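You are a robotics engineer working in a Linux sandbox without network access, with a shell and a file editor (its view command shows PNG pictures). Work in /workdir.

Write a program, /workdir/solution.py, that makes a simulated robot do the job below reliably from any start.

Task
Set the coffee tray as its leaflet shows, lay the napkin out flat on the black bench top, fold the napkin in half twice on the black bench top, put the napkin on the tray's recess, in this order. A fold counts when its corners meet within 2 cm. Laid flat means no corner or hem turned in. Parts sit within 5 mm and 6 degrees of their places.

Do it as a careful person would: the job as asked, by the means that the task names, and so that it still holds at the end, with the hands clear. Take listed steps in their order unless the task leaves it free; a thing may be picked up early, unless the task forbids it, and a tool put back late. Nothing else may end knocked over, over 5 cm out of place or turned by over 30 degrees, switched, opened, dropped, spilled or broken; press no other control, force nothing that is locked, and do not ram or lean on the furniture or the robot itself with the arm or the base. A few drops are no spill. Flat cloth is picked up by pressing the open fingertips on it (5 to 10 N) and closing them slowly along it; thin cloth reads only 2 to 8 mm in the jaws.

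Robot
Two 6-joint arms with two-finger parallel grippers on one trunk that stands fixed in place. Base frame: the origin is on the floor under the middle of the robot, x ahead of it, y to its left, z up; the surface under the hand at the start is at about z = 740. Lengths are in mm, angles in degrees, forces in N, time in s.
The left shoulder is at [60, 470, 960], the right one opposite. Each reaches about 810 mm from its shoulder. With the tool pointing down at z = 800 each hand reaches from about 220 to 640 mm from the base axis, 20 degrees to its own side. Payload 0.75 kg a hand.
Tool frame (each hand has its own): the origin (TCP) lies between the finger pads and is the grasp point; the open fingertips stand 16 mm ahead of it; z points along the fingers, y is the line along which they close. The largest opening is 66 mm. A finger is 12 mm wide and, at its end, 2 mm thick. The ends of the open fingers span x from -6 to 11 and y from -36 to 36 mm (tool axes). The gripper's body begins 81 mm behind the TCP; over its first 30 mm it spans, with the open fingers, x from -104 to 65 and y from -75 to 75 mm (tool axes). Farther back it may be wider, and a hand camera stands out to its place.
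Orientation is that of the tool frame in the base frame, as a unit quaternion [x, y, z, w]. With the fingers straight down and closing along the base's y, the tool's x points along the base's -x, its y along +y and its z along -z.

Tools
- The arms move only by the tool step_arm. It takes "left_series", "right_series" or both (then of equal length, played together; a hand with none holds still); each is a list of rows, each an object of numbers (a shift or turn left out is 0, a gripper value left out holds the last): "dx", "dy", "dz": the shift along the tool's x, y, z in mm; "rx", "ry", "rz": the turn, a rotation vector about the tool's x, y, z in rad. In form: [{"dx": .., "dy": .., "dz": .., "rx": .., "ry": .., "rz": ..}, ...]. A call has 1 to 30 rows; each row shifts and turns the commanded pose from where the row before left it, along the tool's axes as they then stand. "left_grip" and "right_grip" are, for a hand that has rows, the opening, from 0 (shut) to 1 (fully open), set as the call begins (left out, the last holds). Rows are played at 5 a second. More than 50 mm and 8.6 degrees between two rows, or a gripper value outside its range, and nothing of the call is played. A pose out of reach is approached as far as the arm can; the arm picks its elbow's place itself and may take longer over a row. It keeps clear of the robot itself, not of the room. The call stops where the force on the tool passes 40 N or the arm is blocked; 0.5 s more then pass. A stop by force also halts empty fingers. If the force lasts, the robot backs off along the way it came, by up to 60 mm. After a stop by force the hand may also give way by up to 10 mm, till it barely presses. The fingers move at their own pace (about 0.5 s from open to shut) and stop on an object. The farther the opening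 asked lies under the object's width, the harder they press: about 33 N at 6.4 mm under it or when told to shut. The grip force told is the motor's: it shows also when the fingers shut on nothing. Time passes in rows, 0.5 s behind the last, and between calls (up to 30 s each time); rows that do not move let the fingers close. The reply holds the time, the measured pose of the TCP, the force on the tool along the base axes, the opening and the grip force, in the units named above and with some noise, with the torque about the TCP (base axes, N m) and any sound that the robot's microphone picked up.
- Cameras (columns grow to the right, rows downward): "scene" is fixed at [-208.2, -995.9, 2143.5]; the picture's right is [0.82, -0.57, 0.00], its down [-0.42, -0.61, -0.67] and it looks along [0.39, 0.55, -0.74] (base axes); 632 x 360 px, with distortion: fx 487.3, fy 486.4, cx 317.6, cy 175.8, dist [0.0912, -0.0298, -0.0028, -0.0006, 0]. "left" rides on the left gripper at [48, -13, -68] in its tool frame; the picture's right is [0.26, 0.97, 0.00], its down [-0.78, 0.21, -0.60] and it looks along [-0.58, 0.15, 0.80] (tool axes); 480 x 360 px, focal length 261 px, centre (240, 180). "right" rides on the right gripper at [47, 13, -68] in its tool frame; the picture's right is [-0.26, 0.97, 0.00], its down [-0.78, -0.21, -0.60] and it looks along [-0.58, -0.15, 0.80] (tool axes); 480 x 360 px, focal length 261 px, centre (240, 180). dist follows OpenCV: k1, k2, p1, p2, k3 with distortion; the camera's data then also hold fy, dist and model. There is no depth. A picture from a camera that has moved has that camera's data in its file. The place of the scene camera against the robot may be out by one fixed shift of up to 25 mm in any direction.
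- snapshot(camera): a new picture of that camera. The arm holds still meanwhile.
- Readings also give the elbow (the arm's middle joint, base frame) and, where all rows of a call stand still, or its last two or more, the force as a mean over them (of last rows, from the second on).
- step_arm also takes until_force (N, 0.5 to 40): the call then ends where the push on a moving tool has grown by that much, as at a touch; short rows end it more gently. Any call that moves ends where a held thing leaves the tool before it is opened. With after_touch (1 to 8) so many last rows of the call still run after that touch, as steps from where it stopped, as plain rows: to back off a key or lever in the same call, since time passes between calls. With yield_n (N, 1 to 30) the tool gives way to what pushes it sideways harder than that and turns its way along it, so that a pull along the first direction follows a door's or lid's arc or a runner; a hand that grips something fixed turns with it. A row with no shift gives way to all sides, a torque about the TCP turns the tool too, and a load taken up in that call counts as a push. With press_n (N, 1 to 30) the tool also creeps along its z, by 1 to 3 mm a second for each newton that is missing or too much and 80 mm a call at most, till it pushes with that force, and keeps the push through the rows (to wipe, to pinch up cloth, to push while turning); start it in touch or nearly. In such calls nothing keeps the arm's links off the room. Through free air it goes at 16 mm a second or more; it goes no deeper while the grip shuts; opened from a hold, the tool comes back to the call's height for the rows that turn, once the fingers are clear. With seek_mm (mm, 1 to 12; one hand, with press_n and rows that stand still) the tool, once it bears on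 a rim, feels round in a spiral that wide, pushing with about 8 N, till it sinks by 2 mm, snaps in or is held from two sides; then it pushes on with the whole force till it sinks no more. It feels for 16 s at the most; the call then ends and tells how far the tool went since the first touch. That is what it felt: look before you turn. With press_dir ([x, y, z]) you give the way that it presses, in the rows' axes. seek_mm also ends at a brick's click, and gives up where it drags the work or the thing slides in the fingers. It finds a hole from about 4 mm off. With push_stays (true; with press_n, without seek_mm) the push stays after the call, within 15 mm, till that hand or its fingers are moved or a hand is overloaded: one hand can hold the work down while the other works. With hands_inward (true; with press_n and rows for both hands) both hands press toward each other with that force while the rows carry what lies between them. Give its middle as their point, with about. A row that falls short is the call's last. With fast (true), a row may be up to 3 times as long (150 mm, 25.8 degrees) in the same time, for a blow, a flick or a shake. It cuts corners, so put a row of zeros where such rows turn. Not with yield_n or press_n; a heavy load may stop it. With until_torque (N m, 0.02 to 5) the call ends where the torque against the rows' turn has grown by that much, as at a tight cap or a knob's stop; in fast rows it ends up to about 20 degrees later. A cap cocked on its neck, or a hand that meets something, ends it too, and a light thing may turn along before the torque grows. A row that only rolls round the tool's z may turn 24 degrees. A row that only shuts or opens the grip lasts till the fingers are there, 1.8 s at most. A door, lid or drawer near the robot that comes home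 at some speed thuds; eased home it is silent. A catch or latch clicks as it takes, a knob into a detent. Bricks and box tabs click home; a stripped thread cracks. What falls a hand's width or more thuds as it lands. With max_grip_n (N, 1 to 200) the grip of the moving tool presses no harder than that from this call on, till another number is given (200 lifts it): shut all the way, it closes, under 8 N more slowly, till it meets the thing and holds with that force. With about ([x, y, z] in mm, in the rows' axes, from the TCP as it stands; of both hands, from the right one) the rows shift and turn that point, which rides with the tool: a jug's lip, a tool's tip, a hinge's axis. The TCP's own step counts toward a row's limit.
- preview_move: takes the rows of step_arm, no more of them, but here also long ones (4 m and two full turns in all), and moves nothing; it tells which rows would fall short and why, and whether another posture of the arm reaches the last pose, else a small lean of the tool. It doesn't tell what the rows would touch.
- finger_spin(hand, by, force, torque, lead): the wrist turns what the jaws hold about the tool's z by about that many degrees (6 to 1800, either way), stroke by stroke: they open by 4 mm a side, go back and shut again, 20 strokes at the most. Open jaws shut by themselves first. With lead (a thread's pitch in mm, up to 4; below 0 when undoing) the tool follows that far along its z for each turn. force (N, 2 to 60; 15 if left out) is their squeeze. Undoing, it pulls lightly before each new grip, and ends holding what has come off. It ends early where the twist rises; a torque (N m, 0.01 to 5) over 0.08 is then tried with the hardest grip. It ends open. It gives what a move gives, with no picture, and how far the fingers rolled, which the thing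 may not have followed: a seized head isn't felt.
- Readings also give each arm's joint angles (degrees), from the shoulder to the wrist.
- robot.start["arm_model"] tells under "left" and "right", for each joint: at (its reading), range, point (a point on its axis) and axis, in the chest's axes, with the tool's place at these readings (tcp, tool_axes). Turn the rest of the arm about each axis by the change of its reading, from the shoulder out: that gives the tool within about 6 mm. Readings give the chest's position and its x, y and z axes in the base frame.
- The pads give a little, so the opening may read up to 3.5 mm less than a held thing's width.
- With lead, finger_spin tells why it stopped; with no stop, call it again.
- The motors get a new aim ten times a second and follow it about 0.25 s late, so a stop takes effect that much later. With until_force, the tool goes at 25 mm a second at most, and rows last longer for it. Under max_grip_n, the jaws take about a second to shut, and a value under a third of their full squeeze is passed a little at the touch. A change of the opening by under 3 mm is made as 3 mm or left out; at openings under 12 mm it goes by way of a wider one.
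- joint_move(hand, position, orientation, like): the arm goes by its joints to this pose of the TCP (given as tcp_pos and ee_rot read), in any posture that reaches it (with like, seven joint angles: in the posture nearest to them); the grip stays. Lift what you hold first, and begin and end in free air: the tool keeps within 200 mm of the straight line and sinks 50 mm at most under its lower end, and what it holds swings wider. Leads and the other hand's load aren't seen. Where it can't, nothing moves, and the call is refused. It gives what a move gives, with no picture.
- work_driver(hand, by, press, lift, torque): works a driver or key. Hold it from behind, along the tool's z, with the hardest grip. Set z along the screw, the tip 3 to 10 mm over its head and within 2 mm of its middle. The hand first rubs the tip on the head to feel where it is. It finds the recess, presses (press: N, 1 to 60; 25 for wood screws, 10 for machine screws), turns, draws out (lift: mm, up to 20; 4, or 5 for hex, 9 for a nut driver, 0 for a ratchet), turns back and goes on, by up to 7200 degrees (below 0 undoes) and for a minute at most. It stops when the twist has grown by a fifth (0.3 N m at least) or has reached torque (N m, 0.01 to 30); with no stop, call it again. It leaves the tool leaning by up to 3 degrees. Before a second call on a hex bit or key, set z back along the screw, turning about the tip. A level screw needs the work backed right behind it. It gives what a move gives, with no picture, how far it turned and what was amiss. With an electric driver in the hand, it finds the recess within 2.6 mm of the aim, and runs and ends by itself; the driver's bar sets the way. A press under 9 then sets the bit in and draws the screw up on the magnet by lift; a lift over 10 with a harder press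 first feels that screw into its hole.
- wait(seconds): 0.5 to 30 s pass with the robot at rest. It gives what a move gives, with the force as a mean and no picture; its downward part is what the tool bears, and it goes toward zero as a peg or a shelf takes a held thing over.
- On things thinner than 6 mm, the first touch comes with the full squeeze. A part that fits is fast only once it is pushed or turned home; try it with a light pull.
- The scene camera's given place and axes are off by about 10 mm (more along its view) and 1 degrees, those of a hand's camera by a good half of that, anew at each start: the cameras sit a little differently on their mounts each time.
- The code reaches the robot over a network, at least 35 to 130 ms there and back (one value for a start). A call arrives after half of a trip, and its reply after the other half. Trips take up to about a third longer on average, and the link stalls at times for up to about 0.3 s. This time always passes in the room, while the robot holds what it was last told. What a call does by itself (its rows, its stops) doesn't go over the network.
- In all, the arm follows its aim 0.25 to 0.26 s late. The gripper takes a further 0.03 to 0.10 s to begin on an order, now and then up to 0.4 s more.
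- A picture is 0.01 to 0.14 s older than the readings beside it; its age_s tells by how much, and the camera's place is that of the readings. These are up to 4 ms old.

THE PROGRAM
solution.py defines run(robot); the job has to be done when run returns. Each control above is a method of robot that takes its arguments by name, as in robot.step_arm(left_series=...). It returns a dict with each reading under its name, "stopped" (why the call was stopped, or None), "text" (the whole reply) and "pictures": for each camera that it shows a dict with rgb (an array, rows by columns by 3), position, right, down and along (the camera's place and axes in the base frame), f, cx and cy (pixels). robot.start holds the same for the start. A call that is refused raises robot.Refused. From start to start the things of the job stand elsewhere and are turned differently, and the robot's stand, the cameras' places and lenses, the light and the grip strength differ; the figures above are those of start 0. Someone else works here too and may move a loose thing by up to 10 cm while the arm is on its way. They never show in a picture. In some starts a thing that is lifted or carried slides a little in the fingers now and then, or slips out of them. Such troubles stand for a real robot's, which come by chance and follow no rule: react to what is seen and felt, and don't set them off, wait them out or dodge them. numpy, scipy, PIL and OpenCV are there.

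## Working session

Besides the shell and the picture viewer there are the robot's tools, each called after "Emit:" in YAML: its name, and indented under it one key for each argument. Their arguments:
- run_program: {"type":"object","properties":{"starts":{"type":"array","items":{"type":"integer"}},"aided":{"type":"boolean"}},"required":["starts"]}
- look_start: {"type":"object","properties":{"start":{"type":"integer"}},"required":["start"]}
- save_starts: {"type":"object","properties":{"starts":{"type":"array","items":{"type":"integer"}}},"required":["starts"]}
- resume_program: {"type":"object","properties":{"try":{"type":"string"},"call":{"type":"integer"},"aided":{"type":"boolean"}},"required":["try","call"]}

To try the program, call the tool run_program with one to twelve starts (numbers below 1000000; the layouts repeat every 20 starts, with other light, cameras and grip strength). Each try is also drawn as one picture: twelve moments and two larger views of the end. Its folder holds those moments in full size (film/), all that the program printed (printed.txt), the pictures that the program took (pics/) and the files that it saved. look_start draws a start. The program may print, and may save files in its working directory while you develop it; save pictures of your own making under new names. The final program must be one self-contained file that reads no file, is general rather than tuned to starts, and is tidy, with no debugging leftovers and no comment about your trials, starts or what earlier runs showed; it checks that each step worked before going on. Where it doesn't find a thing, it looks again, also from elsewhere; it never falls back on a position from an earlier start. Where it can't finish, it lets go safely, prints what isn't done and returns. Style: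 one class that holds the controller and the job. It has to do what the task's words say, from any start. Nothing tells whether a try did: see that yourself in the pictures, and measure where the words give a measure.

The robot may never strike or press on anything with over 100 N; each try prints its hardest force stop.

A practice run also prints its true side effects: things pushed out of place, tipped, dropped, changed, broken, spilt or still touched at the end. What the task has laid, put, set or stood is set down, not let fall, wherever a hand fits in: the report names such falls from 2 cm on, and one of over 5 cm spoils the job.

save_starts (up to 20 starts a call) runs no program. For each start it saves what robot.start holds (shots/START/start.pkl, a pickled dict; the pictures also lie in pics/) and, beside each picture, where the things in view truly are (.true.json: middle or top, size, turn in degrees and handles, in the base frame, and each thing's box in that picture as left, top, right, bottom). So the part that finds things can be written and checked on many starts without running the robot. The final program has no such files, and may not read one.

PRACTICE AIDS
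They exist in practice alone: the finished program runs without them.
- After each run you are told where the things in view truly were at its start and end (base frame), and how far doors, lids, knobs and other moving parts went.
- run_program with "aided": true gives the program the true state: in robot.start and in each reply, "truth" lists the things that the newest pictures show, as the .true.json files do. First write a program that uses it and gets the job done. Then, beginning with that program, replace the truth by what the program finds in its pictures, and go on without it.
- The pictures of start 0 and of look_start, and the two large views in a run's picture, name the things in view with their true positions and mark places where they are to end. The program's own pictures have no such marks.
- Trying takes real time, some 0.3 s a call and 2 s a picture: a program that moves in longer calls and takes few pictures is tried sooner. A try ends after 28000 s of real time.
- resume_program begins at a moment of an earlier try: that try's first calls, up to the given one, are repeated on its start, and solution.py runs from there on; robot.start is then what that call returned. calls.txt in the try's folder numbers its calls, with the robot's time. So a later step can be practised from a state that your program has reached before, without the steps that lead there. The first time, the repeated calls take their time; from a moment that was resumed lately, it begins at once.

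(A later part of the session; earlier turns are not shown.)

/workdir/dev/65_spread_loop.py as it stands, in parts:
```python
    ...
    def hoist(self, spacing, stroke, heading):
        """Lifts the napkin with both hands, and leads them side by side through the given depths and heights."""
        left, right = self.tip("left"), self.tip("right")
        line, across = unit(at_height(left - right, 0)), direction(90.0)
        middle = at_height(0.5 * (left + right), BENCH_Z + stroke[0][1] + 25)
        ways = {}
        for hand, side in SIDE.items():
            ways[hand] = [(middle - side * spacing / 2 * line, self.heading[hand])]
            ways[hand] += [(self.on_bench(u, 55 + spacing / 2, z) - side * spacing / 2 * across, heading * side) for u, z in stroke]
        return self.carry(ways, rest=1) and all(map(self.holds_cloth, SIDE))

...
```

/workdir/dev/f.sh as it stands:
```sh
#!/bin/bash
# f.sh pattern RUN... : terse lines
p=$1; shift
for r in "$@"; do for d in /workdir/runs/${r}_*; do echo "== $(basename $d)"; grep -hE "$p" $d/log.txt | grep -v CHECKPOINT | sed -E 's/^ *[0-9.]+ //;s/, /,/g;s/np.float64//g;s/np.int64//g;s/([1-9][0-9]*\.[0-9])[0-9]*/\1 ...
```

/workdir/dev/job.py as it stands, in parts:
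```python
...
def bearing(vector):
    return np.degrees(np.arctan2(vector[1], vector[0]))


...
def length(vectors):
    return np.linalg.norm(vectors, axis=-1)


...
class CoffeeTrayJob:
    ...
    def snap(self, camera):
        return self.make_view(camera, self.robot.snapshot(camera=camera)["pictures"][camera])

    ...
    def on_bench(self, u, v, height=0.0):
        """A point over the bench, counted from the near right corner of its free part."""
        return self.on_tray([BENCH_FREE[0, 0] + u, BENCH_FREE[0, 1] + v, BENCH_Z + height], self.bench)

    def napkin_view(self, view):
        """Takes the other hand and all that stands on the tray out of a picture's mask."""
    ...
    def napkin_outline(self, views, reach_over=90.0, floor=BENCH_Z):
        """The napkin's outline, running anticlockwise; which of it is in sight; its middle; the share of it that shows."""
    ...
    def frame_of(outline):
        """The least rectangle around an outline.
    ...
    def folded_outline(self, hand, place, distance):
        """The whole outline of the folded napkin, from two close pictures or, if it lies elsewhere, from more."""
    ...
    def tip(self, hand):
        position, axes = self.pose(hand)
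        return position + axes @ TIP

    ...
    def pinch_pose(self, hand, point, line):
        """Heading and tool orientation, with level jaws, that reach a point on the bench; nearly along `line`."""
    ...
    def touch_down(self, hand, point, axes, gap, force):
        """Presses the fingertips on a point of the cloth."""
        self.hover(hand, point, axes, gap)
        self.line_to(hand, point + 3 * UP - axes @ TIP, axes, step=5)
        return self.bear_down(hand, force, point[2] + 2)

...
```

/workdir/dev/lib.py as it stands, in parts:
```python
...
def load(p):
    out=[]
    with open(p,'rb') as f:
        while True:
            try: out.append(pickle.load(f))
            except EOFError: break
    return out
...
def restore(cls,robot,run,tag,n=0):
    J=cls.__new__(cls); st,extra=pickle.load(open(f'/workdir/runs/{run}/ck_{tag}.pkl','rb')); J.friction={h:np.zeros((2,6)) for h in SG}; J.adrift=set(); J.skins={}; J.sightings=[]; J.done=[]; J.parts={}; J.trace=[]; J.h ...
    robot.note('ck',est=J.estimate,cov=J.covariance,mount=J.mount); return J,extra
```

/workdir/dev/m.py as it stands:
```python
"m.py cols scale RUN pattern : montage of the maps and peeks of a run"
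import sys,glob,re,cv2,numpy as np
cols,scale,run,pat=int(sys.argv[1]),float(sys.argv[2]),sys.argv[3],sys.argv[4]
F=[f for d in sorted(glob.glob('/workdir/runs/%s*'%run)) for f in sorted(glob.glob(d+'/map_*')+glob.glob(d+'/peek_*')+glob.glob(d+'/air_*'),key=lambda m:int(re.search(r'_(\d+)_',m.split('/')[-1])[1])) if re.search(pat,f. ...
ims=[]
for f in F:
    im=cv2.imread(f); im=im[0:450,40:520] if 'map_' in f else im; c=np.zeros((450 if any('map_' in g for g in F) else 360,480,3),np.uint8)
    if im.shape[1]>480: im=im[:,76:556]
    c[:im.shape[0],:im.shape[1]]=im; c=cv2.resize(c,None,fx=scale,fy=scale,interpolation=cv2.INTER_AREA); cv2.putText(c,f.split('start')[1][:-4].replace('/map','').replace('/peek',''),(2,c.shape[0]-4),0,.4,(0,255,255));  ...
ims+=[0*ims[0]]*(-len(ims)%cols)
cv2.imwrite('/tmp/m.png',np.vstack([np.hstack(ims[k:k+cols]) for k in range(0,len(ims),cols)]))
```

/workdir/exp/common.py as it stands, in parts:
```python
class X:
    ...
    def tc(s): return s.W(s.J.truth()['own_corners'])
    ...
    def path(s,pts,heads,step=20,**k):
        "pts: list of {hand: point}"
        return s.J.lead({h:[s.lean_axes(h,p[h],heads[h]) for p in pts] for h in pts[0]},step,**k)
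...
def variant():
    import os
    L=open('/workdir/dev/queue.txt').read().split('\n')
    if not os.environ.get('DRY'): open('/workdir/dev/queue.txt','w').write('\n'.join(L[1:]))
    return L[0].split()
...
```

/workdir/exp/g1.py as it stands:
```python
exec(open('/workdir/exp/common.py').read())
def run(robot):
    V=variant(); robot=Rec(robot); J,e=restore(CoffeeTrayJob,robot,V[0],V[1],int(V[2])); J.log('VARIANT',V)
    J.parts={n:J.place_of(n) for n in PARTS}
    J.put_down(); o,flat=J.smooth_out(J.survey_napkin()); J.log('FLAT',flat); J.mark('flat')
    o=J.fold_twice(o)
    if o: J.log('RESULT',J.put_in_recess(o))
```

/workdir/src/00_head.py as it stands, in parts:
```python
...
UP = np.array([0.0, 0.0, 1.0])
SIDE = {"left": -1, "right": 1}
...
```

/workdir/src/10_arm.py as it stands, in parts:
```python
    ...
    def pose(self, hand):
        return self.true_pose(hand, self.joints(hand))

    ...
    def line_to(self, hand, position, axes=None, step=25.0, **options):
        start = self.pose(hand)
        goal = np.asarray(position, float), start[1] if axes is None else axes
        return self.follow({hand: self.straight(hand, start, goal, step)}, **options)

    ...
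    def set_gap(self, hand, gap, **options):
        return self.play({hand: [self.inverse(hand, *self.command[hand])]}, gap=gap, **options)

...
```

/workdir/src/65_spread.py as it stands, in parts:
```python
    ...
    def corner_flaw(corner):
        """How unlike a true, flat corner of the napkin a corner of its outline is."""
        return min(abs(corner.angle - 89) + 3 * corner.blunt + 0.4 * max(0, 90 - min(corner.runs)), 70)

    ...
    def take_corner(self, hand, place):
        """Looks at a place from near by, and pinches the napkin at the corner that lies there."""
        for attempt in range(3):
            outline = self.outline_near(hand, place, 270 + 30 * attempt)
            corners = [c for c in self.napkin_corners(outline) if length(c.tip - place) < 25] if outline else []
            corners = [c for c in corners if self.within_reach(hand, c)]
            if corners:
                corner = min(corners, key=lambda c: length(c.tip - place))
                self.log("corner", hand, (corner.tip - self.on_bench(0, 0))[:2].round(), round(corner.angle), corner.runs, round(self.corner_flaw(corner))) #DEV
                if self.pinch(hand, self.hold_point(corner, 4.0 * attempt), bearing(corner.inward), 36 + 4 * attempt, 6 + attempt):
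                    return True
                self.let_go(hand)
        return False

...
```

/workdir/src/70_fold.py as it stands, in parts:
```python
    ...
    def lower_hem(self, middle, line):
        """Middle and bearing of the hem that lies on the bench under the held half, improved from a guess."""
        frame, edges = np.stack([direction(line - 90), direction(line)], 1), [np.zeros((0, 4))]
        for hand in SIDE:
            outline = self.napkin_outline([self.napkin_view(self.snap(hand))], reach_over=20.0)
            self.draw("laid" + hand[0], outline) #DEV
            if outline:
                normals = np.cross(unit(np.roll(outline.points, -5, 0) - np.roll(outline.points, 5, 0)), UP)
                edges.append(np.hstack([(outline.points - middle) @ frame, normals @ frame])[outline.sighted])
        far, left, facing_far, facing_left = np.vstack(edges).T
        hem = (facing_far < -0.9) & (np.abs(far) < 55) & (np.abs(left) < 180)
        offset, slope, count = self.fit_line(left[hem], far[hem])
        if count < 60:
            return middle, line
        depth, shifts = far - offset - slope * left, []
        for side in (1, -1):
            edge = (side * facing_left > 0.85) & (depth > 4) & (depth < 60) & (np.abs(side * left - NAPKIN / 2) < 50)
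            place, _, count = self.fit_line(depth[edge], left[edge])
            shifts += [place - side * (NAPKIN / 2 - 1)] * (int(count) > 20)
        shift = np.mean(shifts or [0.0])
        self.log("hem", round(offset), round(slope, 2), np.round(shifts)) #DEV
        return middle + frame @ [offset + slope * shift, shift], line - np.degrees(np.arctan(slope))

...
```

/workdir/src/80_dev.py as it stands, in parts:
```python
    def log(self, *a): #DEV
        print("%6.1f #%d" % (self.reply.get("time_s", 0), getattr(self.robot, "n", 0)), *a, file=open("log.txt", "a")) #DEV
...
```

View /tmp/m.png

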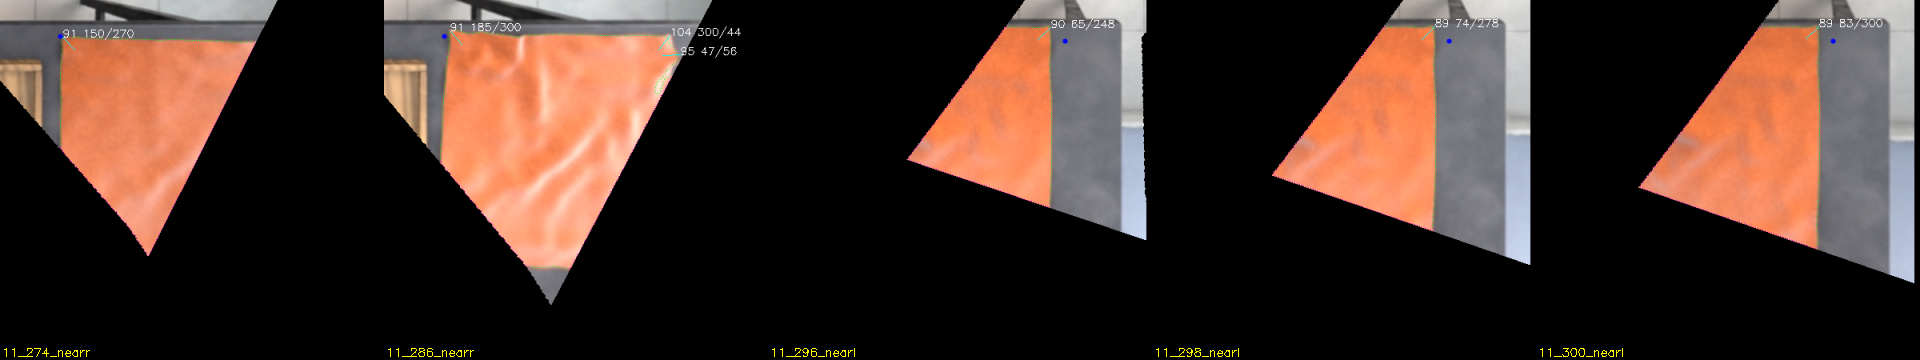

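```bash
cd /workdir && python3 - <<'E'
import glob,re,numpy as np,collections
R=[]
for f in sorted(glob.glob('runs/0[5-7]*/log.txt')):
    L=open(f).read().split('\n')
    for a,b in zip(L,L[1:]):
        if ' press ' in a and ' firm ' in b:
            n=lambda s:[float(x) for x in re.findall(r'-?\d+\.?\d*',s.split('#')[1])]
            A,B=n(a),n(b)
            if len(A)==11: R.append((f[5:16],'right' in a,A[1],A[4],A[7],A[10],B[1],B[4]-A[4],B[7]))
print(len(R))
for hand in (0,1):
  for lo,hi in ((0,3),(3,15),(15,30),(30,60)):
    S=[r for r in R if r[1]==hand and lo<=r[5]<hi]
    print('LR'[hand],lo,hi,len(S),sum(r[6]<0.7 for r in S))
for r in R:
    if r[6]<0.7: print(r)
E
```

```text
333
L 0 3 188 10
L 3 15 18 2
L 15 30 12 0
L 30 60 6 0
R 0 3 28 5
R 3 15 26 4
R 15 30 36 5
R 30 60 19 1
('050_start2/', False, 35.7, 2.93, 10.4, 0.0, 0.0, 0.09999999999999964, 9.2)
('050_start9/', False, 35.7, 2.14, 7.4, 0.0, 0.0, -0.11000000000000032, 8.1)
('051_start4/', False, 36.0, 2.78, 8.8, 3.0, 0.0, -0.3799999999999999, 7.8)
('051_start9/', False, 35.8, 2.81, 9.9, 3.0, 0.0, -0.08000000000000007, 9.8)
('052_start0/', False, 36.0, 1.81, 8.2, 0.0, 0.0, 0.0, 9.6)
('052_start2/', True, 35.7, 3.62, 8.6, 12.0, 0.0, -0.1200000000000001, 8.3)
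('052_start2/', True, 40.0, 3.98, 10.3, 15.0, 0.0, -0.04999999999999982, 11.8)
('052_start4/', True, 36.0, 5.63, 8.5, 27.0, 0.0, -0.08000000000000007, 8.5)
('052_start4/', True, 36.0, 6.96, 7.6, 42.0, 0.0, 0.3799999999999999, 5.5)
('052_start5/', True, 36.0, 2.26, 12.7, 0.0, 0.0, -0.22999999999999998, 13.1)
('052_start9/', True, 36.3, 4.4, 13.7, 9.0, 0.0, -0.07000000000000028, 11.1)
('053_start11', True, 36.0, 3.58, 9.3, 15.0, 0.0, 0.1299999999999999, 9.0)
('053_start2/', True, 35.7, 2.58, 11.0, 0.0, 0.0, -0.2200000000000002, 11.8)
('053_start2/', True, 40.0, 2.4, 11.8, 0.0, 0.5, -0.10000000000000009, 11.9)
('053_start7/', True, 36.0, 2.33, 5.6, 0.0, 0.0, 0.25, 5.0)
('054_start2/', True, 36.0, 4.7, 10.1, 15.0, 0.0, -0.11000000000000032, 8.3)
('054_start5/', False, 36.3, 3.64, 12.3, 0.0, 0.0, -0.5800000000000001, 13.0)
('054_start5/', False, 35.8, 6.75, 7.0, 0.0, 0.0, -0.08999999999999986, 6.8)
('054_start9/', True, 36.0, 4.3, 10.0, 9.0, 0.0, -0.17999999999999972, 9.9)
('075_start11', False, 36.0, 2.58, 13.7, 0.0, 0.0, -0.1200000000000001, 11.4)
('075_start11', False, 36.0, 3.6, 13.1, 0.0, 0.0, -0.020000000000000018, 10.4)
('075_start11', True, 36.0, 4.7, 12.5, 24.0, 0.0, 0.1200000000000001, 11.5)
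('075_start2/', True, 38.1, 2.23, 11.5, 0.0, 0.0, -0.06000000000000005, 10.8)
('075_start4/', False, 36.0, 2.06, 10.0, 0.0, 0.0, 0.08999999999999986, 10.3)
('075_start5/', False, 35.8, 3.66, 9.3, 0.0, 0.3, -0.010000000000000231, 8.4)
('075_start5/', False, 35.7, 3.09, 6.1, 0.0, 0.0, -0.41999999999999993, 6.2)
('077_start11', True, 35.7, 2.65, 9.9, 6.0, 0.0, -0.20999999999999996, 10.2)
```

```bash
cd /workdir && python3 - <<'E'
def sub(f,a,b):
    s=open(f).read(); assert a in s,(f,a); open(f,'w').write(s.replace(a,b,1))
sub('src/65_spread.py','if length(c.tip - place) < 25] if outline','if length(c.tip - place) < 45] if outline')
sub('src/65_spread.py','''corner = min(corners, key=lambda c: length(c.tip - place))
''','''corner = min(corners, key=lambda c: length(c.tip - place) + 0.3 * self.corner_flaw(c))
                place = corner.tip
''')
E
printf '075_start11 c9 243\n075_start7 c9 209\n075_start5 c9 236\n075_start2 c9 160\n' > dev/queue.txt; python3 dev/build.py exp/g1.py
```

```text
(no output)
```

Emit:
resume_program:
  try: "075_start11"
  call: 243
  aided: true

```text
start 11: the program ran to its end; ended at 625 s after 78 calls; force stops 0; side effects: none; picture: runs/078_start11/film.png
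truly, at the start (base frame, mm): small water glass middle [676.0, -197.0, 776.0], turned -16.0 degrees; brass candle dish middle [748.0, -299.0, 746.0], turned 82.0 degrees; mini pumpkin middle [646.0, -283.0, 763.0], turned 15.0 degrees; red sugar pot middle [425.0, -241.0, 759.0], turned -103.0 degrees; little cream jug middle [337.0, -238.0, 766.0], turned -3.0 degrees; little saucer middle [387.0, -320.0, 748.0], turned -90.0 degrees; green coffee cup middle [307.0, -320.0, 765.0], turned -90.0 degrees; wooden sugar lid middle [466.0, -327.0, 753.0], turned -95.0 degrees; night light candle middle [532.0, -295.0, 751.0], turned 102.0 degrees; napkin middle [461.0, 221.0, 756.0], its own corners [[462.0, 345.0, 745.0], [453.0, 248.0, 741.0], [408.0, 118.0, 741.0], [457.0, 208.0, 758.0]], 23% lying open; black bench top top [545.0, 33.0, 740.0], turned 90.0 degrees; tray's recess top [391.0, -72.0, 748.0], turned -90.0 degrees; oak coffee tray middle [460.0, -72.0, 749.0], turned -90.0 degrees; raffia spool middle [395.0, -435.0, 754.0], turned -90.0 degrees; stem tape middle [475.0, -435.0, 749.0], turned -90.0 degrees; pin frog middle [315.0, -435.0, 750.0], turned -90.0 degrees
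truly, at the end (base frame, mm): small water glass middle [676.0, -197.0, 776.0], turned -16.0 degrees; brass candle dish middle [748.0, -299.0, 746.0], turned 82.0 degrees; mini pumpkin middle [646.0, -283.0, 763.0], turned 15.0 degrees; red sugar pot middle [425.0, -241.0, 759.0], turned -103.0 degrees; little cream jug middle [337.0, -238.0, 766.0], turned -3.0 degrees; little saucer middle [387.0, -320.0, 748.0], turned -90.0 degrees; green coffee cup middle [307.0, -320.0, 765.0], turned -90.0 degrees; wooden sugar lid middle [466.0, -327.0, 753.0], turned -95.0 degrees; night light candle middle [532.0, -295.0, 751.0], turned 102.0 degrees; napkin middle [377.0, 201.0, 745.0], its own corners [[329.0, 328.0, 750.0], [311.0, 47.0, 741.0], [314.0, 59.0, 742.0], [316.0, 356.0, 741.0]], 46% lying open; tray's recess top [391.0, -73.0, 748.0], turned -90.0 degrees; pin frog middle [315.0, -435.0, 750.0], turned -90.0 degrees; raffia spool middle [395.0, -435.0, 754.0], turned -90.0 degrees; brown box right front ear middle [317.0, -592.0, 741.0], turned to -0.0 degrees (shut 90.0, open 0.0); brown box inner wall middle [430.0, -532.0, 741.0], turned to -0.0 degrees (shut 90.0, open 0.0); stem tape middle [475.0, -435.0, 749.0], turned -90.0 degrees
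truly, parts that move: brown box right front ear turns from 90 (shut) to 0 (open) degrees: -0 at the start, -0 to -0 on the way, -0 at the end; brown box inner wall turns from 90 (shut) to 0 (open) degrees: -0 at the start, -0 to -0 on the way, -0 at the end
```

```bash
cd /workdir; bash dev/f.sh "FLAT|STOP|ARCH|SHAPE|OFF|RESULT|firm|hem|TRUTH (folded|down|view)|corner" 078; python3 dev/m.py 5 0.8 078 'folded|laid'
```

```text
== 078_start11
#270 FLAT True
#273 corner right [ 3. 30.] 90 [143,269] 7
#280 firm right 0 [ 1.9 -2.2  2.7] [-3.9,-9.2,9.5] 41 41 6
#284 corner right [-3. 31.] 90 [181,300] 3
#291 firm right 2 [ 2.7  -0.47  2.4] [-4.5,-12.5,7.6] 40 40 6
#293 corner left [ -1. 306.] 91 [69,244] 17
#300 firm left 2.4 [-0.84 -0.61  2.7] [-1.4,0,8.4] -45 -45 0
#302 TRUTH view [[140,309,123],[143,37,124],[54,24,7],[54,314,1]] 0.46 879
#304 hem 26 0.02 [-27.]
#304 corners [[58,7,0],[64,299,0]]
#305 TRUTH view [[114,281,66],[102,11,69],[53,23,6],[59,314,1]] 0.47 819
#307 hem -1 0 [-4.  5.]
#307 corners [[56,7,0],[64,299,0]]
#308 TRUTH down [[65,278,3],[53,15,16],[48,22,1],[59,315,1]] 0.45 770
#321 TRUTH folded [[70,284,10],[52,3,1],[55,15,2],[57,312,1]] 0.46 771
#321 SHAPE [146. 315.] [ 9.  3. 13. 20.] fill 0.88 turn 2 true [12,32,270,282,297,309]
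```

View /tmp/m.png

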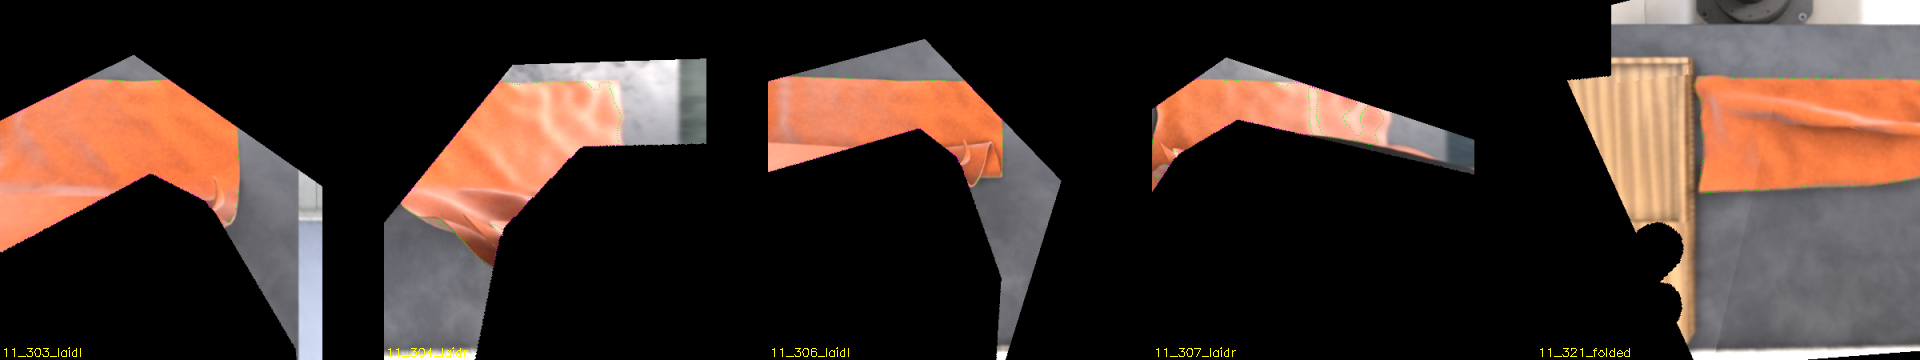

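```bash
cd /workdir && python3 - <<'E'
def sub(f,a,b):
    s=open(f).read(); assert a in s,(f,a); open(f,'w').write(s.replace(a,b,1))
sub('src/70_fold.py','''        for hand in SIDE:
            outline = self.napkin_outline([self.napkin_view(self.snap(hand))], reach_over=20.0)''','''        for hand, side in SIDE.items():
            outline = self.napkin_outline([self.napkin_view(self.snap(hand))], reach_over=20.0)''')
sub('src/70_fold.py','''                edges.append(np.hstack([(outline.points - middle) @ frame, normals @ frame])[outline.sighted])
''','''                edge = np.hstack([(outline.points - middle) @ frame, normals @ frame])
                edges.append(edge[outline.sighted & (side * edge[:, 1] > -50)])
''')
s=open('src/70_fold.py').read().replace("side * edge[:, 1] > -50","side * edge[:, 1] < 50"); open('src/70_fold.py','w').write(s)
E
printf '078_start11 flat 270\n075_start7 c9 209\n075_start5 c9 236\n075_start2 c9 160\n' > dev/queue.txt; python3 dev/build.py exp/g1.py
```

```text
(no output)
```

Emit:
resume_program:
  try: "078_start11"
  call: 270
  aided: true

```text
start 11: the program ran to its end; ended at 647 s after 59 calls; force stops 0; side effects: none; picture: runs/079_start11/film.png
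truly, at the start (base frame, mm): small water glass middle [676.0, -197.0, 776.0], turned -16.0 degrees; brass candle dish middle [748.0, -299.0, 746.0], turned 82.0 degrees; mini pumpkin middle [646.0, -283.0, 763.0], turned 15.0 degrees; red sugar pot middle [425.0, -241.0, 759.0], turned -103.0 degrees; little cream jug middle [337.0, -238.0, 766.0], turned -3.0 degrees; little saucer middle [387.0, -320.0, 748.0], turned -90.0 degrees; green coffee cup middle [307.0, -320.0, 765.0], turned -90.0 degrees; wooden sugar lid middle [466.0, -327.0, 753.0], turned -95.0 degrees; night light candle middle [532.0, -295.0, 751.0], turned 102.0 degrees; napkin middle [461.0, 221.0, 756.0], its own corners [[462.0, 345.0, 745.0], [453.0, 248.0, 741.0], [408.0, 118.0, 741.0], [457.0, 208.0, 758.0]], 23% lying open; black bench top top [545.0, 33.0, 740.0], turned 90.0 degrees; tray's recess top [391.0, -72.0, 748.0], turned -90.0 degrees; oak coffee tray middle [460.0, -72.0, 749.0], turned -90.0 degrees; raffia spool middle [395.0, -435.0, 754.0], turned -90.0 degrees; stem tape middle [475.0, -435.0, 749.0], turned -90.0 degrees; pin frog middle [315.0, -435.0, 750.0], turned -90.0 degrees
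truly, at the end (base frame, mm): small water glass middle [676.0, -197.0, 776.0], turned -16.0 degrees; brass candle dish middle [748.0, -299.0, 746.0], turned 82.0 degrees; mini pumpkin middle [646.0, -283.0, 763.0], turned 15.0 degrees; red sugar pot middle [425.0, -241.0, 759.0], turned -103.0 degrees; little cream jug middle [337.0, -238.0, 766.0], turned -3.0 degrees; little saucer middle [387.0, -320.0, 748.0], turned -90.0 degrees; green coffee cup middle [307.0, -320.0, 765.0], turned -90.0 degrees; wooden sugar lid middle [466.0, -327.0, 753.0], turned -95.0 degrees; night light candle middle [532.0, -295.0, 751.0], turned 102.0 degrees; napkin middle [383.0, 197.0, 752.0], its own corners [[313.0, 216.0, 749.0], [314.0, 216.0, 747.0], [352.0, 160.0, 741.0], [448.0, 332.0, 741.0]], 33% lying open; black bench top top [545.0, 33.0, 740.0], turned 90.0 degrees; tray's recess top [391.0, -72.0, 748.0], turned -90.0 degrees; pin frog middle [315.0, -435.0, 750.0], turned -90.0 degrees; raffia spool middle [395.0, -435.0, 754.0], turned -90.0 degrees; oak coffee tray middle [460.0, -72.0, 749.0], turned -90.0 degrees; brown box right front ear middle [317.0, -592.0, 741.0], turned to -0.0 degrees (shut 90.0, open 0.0)
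truly, parts that move: brown box right front ear turns from 90 (shut) to 0 (open) degrees: -0 at the start, -0 to -0 on the way, -0 at the end; brown box inner wall turns from 90 (shut) to 0 (open) degrees: -0 at the start, -0 to -0 on the way, -0 at the end
```

Emit:
resume_program:
  try: "075_start7"
  call: 209
  aided: true

```text
start 7: the program ran to its end; ended at 557 s after 88 calls; force stops 0; side effects: none; picture: runs/080_start7/film.png
truly, at the start (base frame, mm): small water glass middle [581.0, -346.0, 776.0], turned -99.0 degrees; brass candle dish middle [508.0, -340.0, 746.0], turned -91.0 degrees; mini pumpkin middle [552.0, -435.0, 763.0], turned -37.0 degrees; red sugar pot middle [428.0, -341.0, 759.0], turned -105.0 degrees; little cream jug middle [346.0, -338.0, 766.0], turned 2.0 degrees; little saucer middle [395.0, -426.0, 748.0], turned -90.0 degrees; green coffee cup middle [302.0, -416.0, 765.0], turned -82.0 degrees; wooden sugar lid middle [465.0, -420.0, 753.0], turned -90.0 degrees; night light candle middle [730.0, -271.0, 751.0], turned -150.0 degrees; napkin middle [502.0, 84.0, 755.0], its own corners [[531.0, 180.0, 741.0], [486.0, 103.0, 740.0], [418.0, 3.0, 741.0], [510.0, 64.0, 776.0]], 23% lying open; black bench top top [545.0, -67.0, 740.0], turned 90.0 degrees; tray's recess top [391.0, -172.0, 748.0], turned -90.0 degrees; stem tape middle [475.0, -535.0, 749.0], turned -90.0 degrees; raffia spool middle [395.0, -535.0, 754.0], turned -90.0 degrees; votive middle [555.0, -530.0, 753.0], turned -90.0 degrees; oak coffee tray middle [460.0, -172.0, 749.0], turned -90.0 degrees
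truly, at the end (base frame, mm): small water glass middle [581.0, -346.0, 776.0], turned -99.0 degrees; brass candle dish middle [508.0, -340.0, 746.0], turned -91.0 degrees; mini pumpkin middle [552.0, -435.0, 763.0], turned -37.0 degrees; red sugar pot middle [428.0, -341.0, 759.0], turned -105.0 degrees; little cream jug middle [346.0, -338.0, 766.0], turned 2.0 degrees; little saucer middle [395.0, -426.0, 748.0], turned -90.0 degrees; green coffee cup middle [302.0, -416.0, 765.0], turned -82.0 degrees; wooden sugar lid middle [465.0, -420.0, 753.0], turned -90.0 degrees; night light candle middle [730.0, -271.0, 751.0], turned -150.0 degrees; napkin middle [380.0, 94.0, 753.0], its own corners [[326.0, 170.0, 741.0], [387.0, 40.0, 741.0], [325.0, 116.0, 741.0], [318.0, 124.0, 740.0]], 27% lying open; black bench top top [545.0, -67.0, 740.0], turned 90.0 degrees; tray's recess top [391.0, -172.0, 748.0], turned -90.0 degrees; pin frog middle [315.0, -535.0, 750.0], turned -90.0 degrees; raffia spool middle [395.0, -535.0, 754.0], turned -90.0 degrees; oak coffee tray middle [460.0, -172.0, 749.0], turned -90.0 degrees; stem tape middle [475.0, -535.0, 749.0], turned -90.0 degrees
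truly, parts that move: brown box inner wall turns from 90 (shut) to 0 (open) degrees: -0 at the start, -0 to -0 on the way, -0 at the end
```

```bash
cd /workdir; bash dev/f.sh "FLAT|faults|DRAG|STOP|ARCH|SHAPE|OFF|RESULT|firm|hem|TRUTH (folded|down)|corners" 079 080; python3 dev/m.py 5 0.8 '0[78][90]' 'folded|survey'
```

```text
== 079_start11
#274 faults 0.99 [0.7 0.7 0.4 0.7] [292. 295. 291. 288.] [0. 1. 0. 0.] [416. 409.]
#274 FLAT True
#285 firm right 1.7 [0.82 1 2.5] [-0.2,-1.2,8.5] 41 41 6
#294 firm left 2 [-0.2  -1.5  2.6] [-1.7,-0.1,14.2] -47 -47 0
#298 hem 8 0.13 []
#298 corners [[25,35,0],[63,325,0]]
#301 hem 2 0.03 [-0.]
#301 corners [[23,35,0],[69,323,0]]
#302 TRUTH down [[64,304,6],[23,43,12],[41,55,1],[52,322,1]] 0.46 763
#315 TRUTH folded [[66,313,7],[27,32,2],[40,53,1],[53,324,1]] 0.48 760
#315 SHAPE [150. 310.] [21. 17. 11. 12.] fill 0.89 turn -9 true [18,25,261,271,284,293]
#321 firm left 2 [ 2.1 -0.03  2.7] [-0.1,1.5,15.6] -9 -9 0
#329 TRUTH folded [[54,172,9],[55,172,7],[93,116,1],[189,288,1]] 0.33 782
#329 SHAPE [182. 242.] [  4. 110.  34.  50.] fill 0.66 turn 6 true [2,68,69,177,178,197]
== 080_start7
#213 faults 0.91 [0.4 0.5 0.5 2.1] [284. 289. 284. 277.] [ 0.  0.  4. 10.] [403. 398.]
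#213 DRAG 3 [2.4 2.5 2.1 4.5] [1 0 0 0]
#229 faults 0.97 [0.8 0.5 0.6 3. ] [284. 288. 282. 290.] [0. 2. 1. 0.] [405. 403.]
#229 DRAG 1 [2.3 2.2 2.2 4.7] [1 0 0 1]
#240 faults 0.97 [0.5 0.4 0.6 0.6] [288. 289. 295. 286.] [0. 1. 2. 2.] [407. 411.]
#240 FLAT True
#252 firm right 1.9 [-0.89 -1.4  1.9] [-3.4,-5.9,8.8] 40 40 0
#261 firm left 4.8 [ 0.43 -2.4  1.7] [-0.8,-2.6,11.5] -48 -48 0
#265 hem 37 0.04 []
#265 corners [[66,34,0],[79,326,0]]
#268 hem 0 -0 [14.]
#268 corners [[66,48,0],[79,340,0]]
#269 TRUTH down [[74,334,1],[57,49,1],[58,66,14],[91,332,17]] 0.49 759
#282 TRUTH folded [[69,334,1],[60,45,1],[63,46,10],[75,329,6]] 0.5 755
#282 SHAPE [151. 302.] [8. 4. 4. 6.] fill 0.96 turn -2 true [9,10,283,284,288,289]
#289 firm left 2.4 [2.1 0.39 2] [-2.2,0.2,14] -2 -2 0
#297 TRUTH folded [[68,225,1],[129,95,1],[67,171,1],[60,179,0]] 0.27 788
#297 SHAPE [151. 223.] [66. 41. 18. 21.] fill 0.70 turn -12 true [11,47,54,98,109,144]
```

View /tmp/m.png

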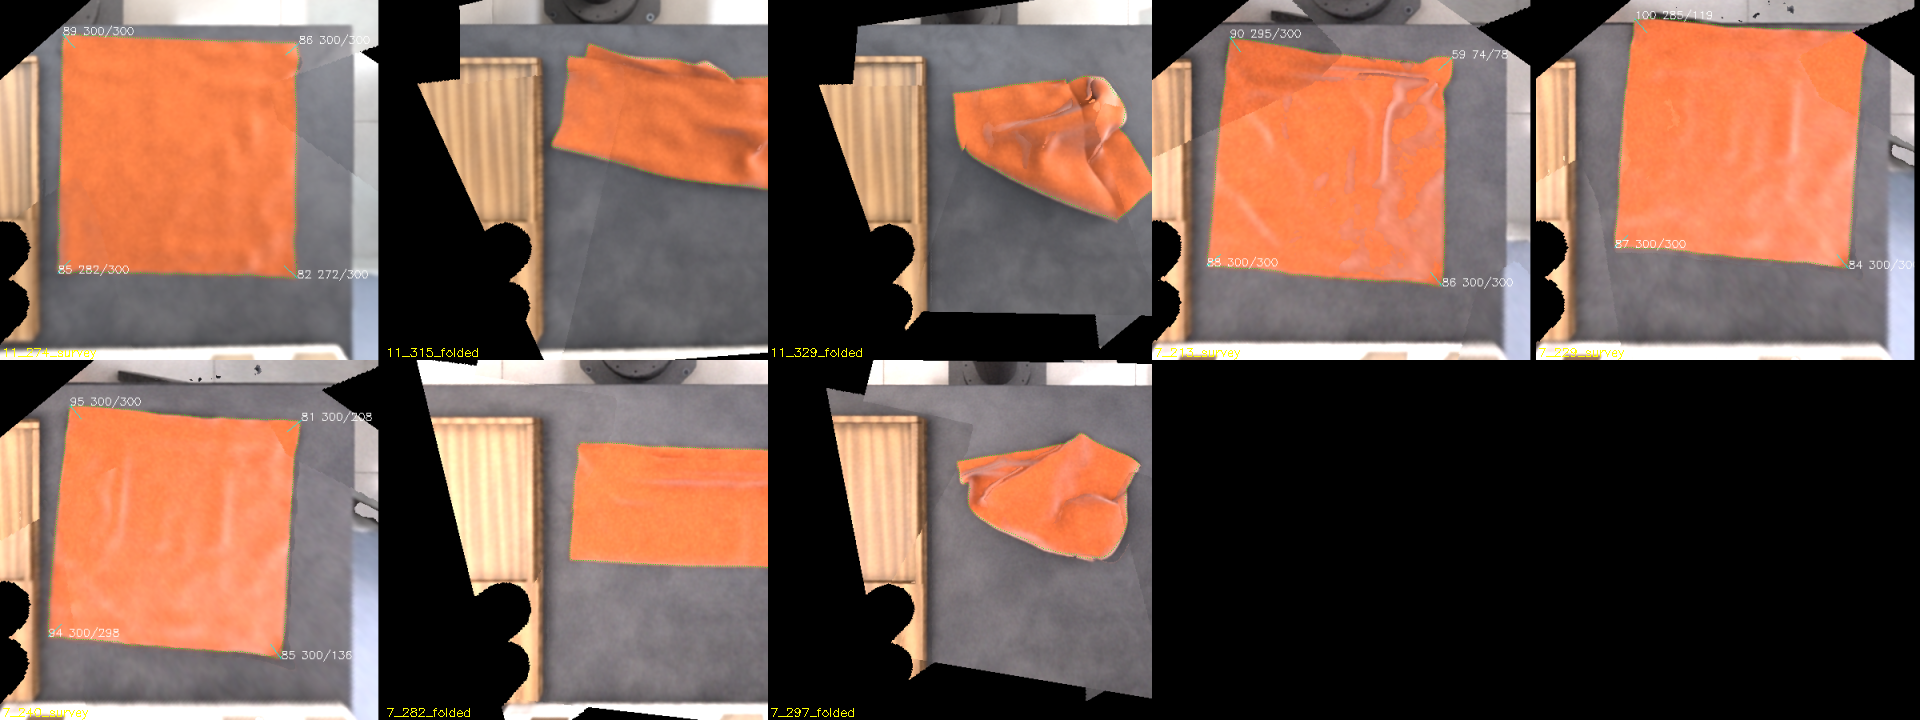

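```bash
cd /workdir && W=200 bash dev/f.sh "VARIANT|firm|press| mid |hang2|SPREAD" 064 065 066 067 068 069 070 071 072 073 | grep -v "^#2[0-3]" | cut -c1-170; W=200 bash dev/f.sh "press|firm" 079 080 | tail -9
```

```text
== 064_start7
#256 press left 65.8 [ 0.58 -0.12  1.4] [-4.2,4.9,13.5] -6 -6 0
#258 firm left 8.4 [ 0.91 -2  1.4] [-0.5,-0.8,14.6] -6 -6 0
#258 mid [[12,64,6],[35,307,2],[23,287,5],[11,70,10]] 0.42 29 L[[67,180,1]] [35.5,8.4]
#260 hang2 [[69,353,68],[80,356,66],[66,361,95],[80,320,75]] 0.1 221 L[[100,330,198]] [35.5,2.4]
#266 f2 SPREAD 76
== 065_start7
#249 VARIANT ['30','30','38']
#260 press right 37.4 [1.8 0.53 5.4] [-0.4,-0.7,9.9] 54 48 30
#262 firm right 3.4 [1.1 1.6 5.5] [-0.2,-0.8,8.8] 54 48 30
#271 press left 37.9 [-0.24 -0.32  4.6] [1.4,-2.1,11.5] 84 -114 33
#273 firm left 1.9 [1.8 0.07 5] [3,-2.9,9.1] 84 -114 33
#290 f2 SPREAD 126
== 066_start7
#254 press left 41.8 [0.68 0.29 1.5] [-2.2,2.8,13.4] -6 -6 0
#256 firm left 1.9 [ 2.1 -0.09  1.7] [-0.6,2.2,11.9] -6 -6 0
#256 mid [[22,50,6],[53,330,2],[27,301,4],[22,54,8]] 0.48 28 L[[63,179,2]] [35.5,1.9]
#257 hang2 [[51,167,8],[45,356,2],[61,350,79],[77,291,74]] 0.21 214 L[[101,331,199]] [35.5,1.9]
#263 f2 SPREAD 208
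== 067_start7
#254 press left 59.8 [0.45 2.4 1.4] [0.9,-1.4,13.2] -11 -11 0
#256 firm left 7.4 [-1.1  0.17  1.2] [0,-4,10.7] -11 -11 0
#256 mid [[16,65,7],[39,310,2],[32,288,5],[19,63,11]] 0.44 32 L[[71,182,1]] [35.5,7.4]
#257 hang2 [[58,327,69],[54,334,68],[28,346,111],[80,318,78]] 0.11 222 L[[100,329,199]] [35.5,2.6]
#263 f2 SPREAD 76
== 068_start7
#254 press left 55.7 [1.6 0.55 1.3] [-1.9,1.2,16.8] -8 -8 0
#256 firm left 8.2 [ 1.4 -0.4   1.2] [2.3,-2.7,12.9] -8 -8 0
#256 mid [[18,63,7],[44,307,3],[41,292,7],[20,65,13]] 0.45 25 L[[75,181,1]] [35.5,8.2]
#257 hang2 [[67,183,8],[32,315,3],[53,319,93],[78,299,67]] 0.18 219 L[[100,329,198]] [35.5,7.9]
#263 f2 SPREAD 173
== 069_start7
#249 VARIANT ['50','44','10','0','190']
#255 press left 43.7 [1.7 1.2 1] [0.6,0.4,16.2] -6 -6 0
#257 firm left 6.7 [1.7 0.53 1.3] [-2.4,0,11.8] -6 -6 0
#257 mid [[21,61,7],[45,310,2],[46,300,7],[23,60,12]] 0.45 30 L[[93,180,1]] [35.5,6.7]
#258 hang2 [[50,305,74],[48,312,72],[36,333,92],[56,296,74]] 0.09 212 L[[120,331,190]] [35.5,2.4]
#264 f2 SPREAD 17
== 070_start7
#249 VARIANT ['74','44','10','0','190']
#255 press left 43.7 [1.1 0.14 1] [-1.2,0.5,16.3] -6 -6 0
#257 firm left 2.6 [2.2 0.29 1.2] [-2.7,2.4,14.2] -6 -6 0
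#257 mid [[33,53,7],[52,312,2],[53,302,7],[36,53,12]] 0.45 26 L[[117,177,1]] [35.5,2.6]
#258 hang2 [[47,328,60],[53,331,55],[43,346,68],[53,303,60]] 0.07 204 L[[120,332,190]] [35.5,2.4]
#264 f2 SPREAD 14
== 071_start7
#249 VARIANT ['100','44','10','0','200']
#254 press left 43.7 [ 1.4  -0.1   1] [-0.2,0.1,12.9] -6 -6 0
#256 firm left 1.9 [2.3 0.74 1.2] [-2.3,2.7,12.6] -6 -6 0
#256 mid [[37,49,7],[66,317,3],[68,302,6],[39,48,10]] 0.42 20 L[[143,174,1]] [35.5,1.9]
#257 hang2 [[76,314,46],[80,324,42],[84,353,66],[69,303,52]] 0.12 212 L[[120,331,198]] [35.5,1.9]
#263 f2 SPREAD 52
== 072_start7
#249 VARIANT ['74','66','10','0','190']
#255 press left 65.8 [ 1.1 -0.19  1.1] [2.2,-3.2,16.7] -6 -6 0
#257 firm left 2.9 [3.1 1.2 1.3] [-2.2,2.1,14.2] -6 -6 0
#257 mid [[29,73,7],[49,297,2],[51,287,8],[32,73,11]] 0.39 39 L[[118,178,1]] [35.5,2.9]
#258 hang2 [[32,312,86],[62,368,79],[81,382,88],[39,297,85]] 0.1 220 L[[119,331,190]] [35.5,2.4]
#264 f2 SPREAD 101
== 073_start7
#264 VARIANT ['20','40','10','-90','50']
#273 press right 39.6 [ 0.1  -0.27  2.1] [4.8,7.6,13.4] 2 2 0
#275 firm right 9.8 [ 0.34 -2.9  2.6] [-3.7,-5.9,13.9] 2 2 0
#275 mid [[49,168,1],[50,170,9],[50,161,12],[46,163,1]] 0.21 28 tips [[128,61,3],[14,496,263]] [9.8,65.5]
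#283 f3 SPREAD 14
#319 press left 43.9 [1.9 1 2.9] [-2,2.9,16.7] -9 -9 0
#321 firm left 2 [ 2.1 -0.03  2.7] [-0.1,1.5,15.6] -9 -9 0
== 080_start7
#250 press right 35.8 [-0.97 -1.6  1.9] [-1.9,-3.8,6.8] 40 40 0
#252 firm right 1.9 [-0.89 -1.4  1.9] [-3.4,-5.9,8.8] 40 40 0
#259 press left 36 [ 1.3 -0.18  1.7] [-0.3,0.9,8.8] -48 -48 0
#261 firm left 4.8 [ 0.43 -2.4  1.7] [-0.8,-2.6,11.5] -48 -48 0
#287 press left 43.7 [1.1 0.84 1.9] [1.5,-1.6,16.3] -2 -2 0
#289 firm left 2.4 [2.1 0.39 2] [-2.2,0.2,14] -2 -2 0
```

```bash
cd /workdir && python3 - <<'E'
import sys; sys.path.insert(0,'/workdir/dev')
from lib import *
for run,n0 in (('079_start11',270),('080_start7',209),('070_start7',249)):
    L=load(f'/workdir/runs/{run}/log.pkl'); n=n0; out=[]
    for name,kw,r in L[1:]:
        if name=='note': continue
        n+=1
        if 'left_tcp_pos' in r and r['left_finger_gap']<15:
            t=[t for t in r.get('truth') or [] if t['name']=='napkin']
            out.append((n,r['left_finger_gap'],round(r['left_tcp_pos'][2]),(np.array(t[0]['own_corners'])-[255,0,740]).astype(int).tolist() if t else None))
    print(run); [print(o) for o in out[-5:]]
E
```

```text
079_start11
(303, 2.0, 758, [[67, 348, 3], [28, 82, 11], [45, 99, 1], [55, 367, 1]])
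(320, 9.9, 757, [[67, 342, 9], [25, 98, 8], [45, 101, 1], [56, 366, 1]])
(321, 2.0, 757, [[66, 341, 10], [25, 99, 8], [45, 101, 1], [56, 367, 1]])
(322, 2.0, 943, [[71, 368, 61], [60, 364, 60], [112, 239, 1], [98, 389, 1]])
(323, 2.0, 762, [[61, 216, 10], [60, 215, 8], [97, 160, 1], [193, 332, 1]])
080_start7
(270, 1.9, 766, [[77, 279, 1], [60, -6, 1], [61, 11, 13], [94, 277, 17]])
(288, 10.6, 759, [[75, 273, 1], [64, -6, 1], [57, 14, 10], [75, 258, 8]])
(289, 2.4, 759, [[75, 273, 1], [64, -6, 1], [56, 14, 10], [75, 258, 8]])
(290, 2.2, 945, [[80, 262, 1], [104, 128, 2], [84, 244, 53], [68, 262, 53]])
(291, 1.7, 767, [[71, 170, 1], [132, 40, 1], [70, 113, 4], [65, 120, 2]])
070_start7
(256, 12.0, 759, [[31, -1, 7], [53, 258, 2], [54, 248, 7], [35, -1, 13]])
(257, 2.6, 759, [[33, -2, 7], [52, 257, 2], [53, 247, 7], [36, -2, 12]])
(258, 2.4, 947, [[47, 273, 60], [53, 276, 55], [43, 291, 68], [53, 248, 60]])
(259, 2.6, 768, [[47, 125, 1], [49, 131, 8], [51, 124, 12], [44, 120, 1]])
```

```bash
cd /workdir && ls runs/080_start7/ck_* runs/079_start11/ck_*; cat > exp/g2.py <<'E'
exec(open('/workdir/exp/common.py').read())
def run(robot):
    V=variant(); robot=Rec(robot); J,e=restore(CoffeeTrayJob,robot,V[0],V[1],int(V[2])); J.log('VARIANT',V); x=X(J,robot)
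    F=J.frame_of(J.folded_outline('left',J.on_bench(110,180),350)); way=bearing(F.axes[0]); h='left'
    def L():
        C=x.tc(); o=np.argsort(C[:,1]); return np.array([length(C[0]-C[1]),length(C[2]-C[3])]) if abs(C[0,1]-C[1,1])>100 else np.array([length(C[0]-C[3]),length(C[1]-C[2])])
    for k,(force,gap,mode) in enumerate(eval(V[3])):
        p=F.middle+[-10,15,-30][k%3]*F.axes[0]+[0,45,-45,22,-22][k%5]*F.axes[1]
        hd,R=J.pinch_pose(h,p,way); J.heading[h]=hd; J.touch_down(h,p,R,gap,force); a=L(); f=J.reply[h+'_ft_force'][2]; z=J.tip(h)[2]-740
        if mode==0: J.set_gap(h,0,max_grip_n=7)
        if mode==1: J.set_gap(h,10,max_grip_n=200)
        if mode==2:
            for g in np.arange(gap-6,9,-7): J.set_gap(h,g,max_grip_n=200)
        if mode==3: J.set_gap(h,0,max_grip_n=4); J.set_gap(h,0,max_grip_n=4)
        b=L(); g=J.gap[h]; J.set_gap(h,gap,max_grip_n=200); c=L(); J.line_to(h,J.pose(h)[0]+30*UP)
        J.log('TEST',force,gap,mode,'F',round(f),'z',round(z,1),'gap',g,'take',(a-b).round(),'left',(a-c).round(),a.round())
E
echo "080_start7 f1_276 276 [(10,44,0),(20,44,0),(5,44,0),(10,44,1),(20,44,1),(10,44,2),(20,44,2),(6,44,3),(28,44,1),(15,44,0),(5,44,1),(15,44,2)]" > dev/queue.txt; python3 dev/build.py exp/g2.py
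```

```text
runs/079_start11/ck_f1_311.pkl
runs/079_start11/ck_f2_325.pkl
runs/079_start11/ck_flat.pkl
runs/079_start11/ck_view.pkl
runs/080_start7/ck_f1_278.pkl
runs/080_start7/ck_f2_293.pkl
runs/080_start7/ck_flat.pkl
runs/080_start7/ck_view.pkl
```

```bash
cd /workdir && sed -i 's/f1_276 276/f1_278 278/' dev/queue.txt
```

```text
(no output)
```

Emit:
resume_program:
  try: "080_start7"
  call: 278
  aided: true

```text
start 7: the program ran to its end; ended at 664 s after 114 calls; force stops 0; side effects: none; picture: runs/081_start7/film.png
truly, at the start (base frame, mm): small water glass middle [581.0, -346.0, 776.0], turned -99.0 degrees; brass candle dish middle [508.0, -340.0, 746.0], turned -91.0 degrees; mini pumpkin middle [552.0, -435.0, 763.0], turned -37.0 degrees; red sugar pot middle [428.0, -341.0, 759.0], turned -105.0 degrees; little cream jug middle [346.0, -338.0, 766.0], turned 2.0 degrees; little saucer middle [395.0, -426.0, 748.0], turned -90.0 degrees; green coffee cup middle [302.0, -416.0, 765.0], turned -82.0 degrees; wooden sugar lid middle [465.0, -420.0, 753.0], turned -90.0 degrees; night light candle middle [730.0, -271.0, 751.0], turned -150.0 degrees; napkin middle [502.0, 84.0, 755.0], its own corners [[531.0, 180.0, 741.0], [486.0, 103.0, 740.0], [418.0, 3.0, 741.0], [510.0, 64.0, 776.0]], 23% lying open; black bench top top [545.0, -67.0, 740.0], turned 90.0 degrees; tray's recess top [391.0, -172.0, 748.0], turned -90.0 degrees; stem tape middle [475.0, -535.0, 749.0], turned -90.0 degrees; raffia spool middle [395.0, -535.0, 754.0], turned -90.0 degrees; votive middle [555.0, -530.0, 753.0], turned -90.0 degrees; oak coffee tray middle [460.0, -172.0, 749.0], turned -90.0 degrees
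truly, at the end (base frame, mm): small water glass middle [581.0, -346.0, 776.0], turned -99.0 degrees; brass candle dish middle [508.0, -340.0, 746.0], turned -91.0 degrees; mini pumpkin middle [552.0, -435.0, 763.0], turned -37.0 degrees; red sugar pot middle [428.0, -341.0, 759.0], turned -105.0 degrees; little cream jug middle [346.0, -338.0, 766.0], turned 2.0 degrees; little saucer middle [395.0, -426.0, 748.0], turned -90.0 degrees; green coffee cup middle [302.0, -416.0, 765.0], turned -82.0 degrees; wooden sugar lid middle [465.0, -420.0, 753.0], turned -90.0 degrees; night light candle middle [730.0, -271.0, 751.0], turned -150.0 degrees; napkin middle [395.0, 138.0, 744.0], its own corners [[319.0, 276.0, 741.0], [331.0, 2.0, 741.0], [324.0, 7.0, 747.0], [319.0, 257.0, 746.0]], 47% lying open; black bench top top [545.0, -67.0, 740.0], turned 90.0 degrees; tray's recess top [391.0, -172.0, 748.0], turned -90.0 degrees; pin frog middle [315.0, -535.0, 750.0], turned -90.0 degrees; raffia spool middle [395.0, -535.0, 754.0], turned -90.0 degrees; stem tape middle [475.0, -535.0, 749.0], turned -90.0 degrees; oak coffee tray middle [460.0, -172.0, 749.0], turned -90.0 degrees
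truly, parts that move: brown box inner wall turns from 90 (shut) to 0 (open) degrees: -0 at the start, -0 to -0 on the way, -0 at the end
```

```bash
cd /workdir; bash dev/f.sh "TEST|STOP" 081
```

```text
== 081_start7
#290 TEST 10 44 0 F 15 z 1.7 gap 12 take [24. 35.] left [ 3. 12.] [289. 283.]
#299 TEST 20 44 0 F 24 z 1.6 gap 34.6 take [ 1. -0.] left [-0. -1.] [287. 272.]
#307 TEST 5 44 0 F 10 z 2.1 gap 2.2 take [31. 46.] left [12. 11.] [289. 275.]
#316 TEST 10 44 1 F 13 z 1.9 gap 11 take [24. 27.] left [-3. -3.] [278. 266.]
#324 TEST 20 44 1 F 22 z 2 gap 10.6 take [18. 25.] left [1. 8.] [283. 271.]
#336 TEST 10 44 2 F 12 z 1.9 gap 9.1 take [ 6. 35.] left [-1. 26.] [284. 265.]
#342 STOPPED stopped in row 1 (left hand): the held thing left the tool; the commanded pose is now the measured one []
#347 TEST 20 44 2 F 22 z 1.7 gap 10.6 take [16. 17.] left [ 2. -1.] [285. 240.]
#357 TEST 6 44 3 F 8 z 2.1 gap 1.9 take [-1. -2.] left [-2. -4.] [285. 243.]
#365 TEST 28 44 1 F 38 z 1.7 gap 11.8 take [36. 36.] left [10.  5.] [290. 253.]
#372 TEST 15 44 0 F 19 z 1.9 gap 31.9 take [4. 4.] left [0. 0.] [287. 255.]
#377 STOPPED stopped in row 1 (left hand): the held thing left the tool; the commanded pose is now the measured one []
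#379 TEST 5 44 1 F 6 z 2.3 gap 9.1 take [ 1. -2.] left [ -7. -10.] [287. 256.]
#390 STOPPED stopped in row 1 (left hand): the held thing left the tool; the commanded pose is now the measured one []
#392 TEST 15 44 2 F 21 z 1.8 gap 12.2 take [39. 35.] left [18. 15.] [292. 264.]
```

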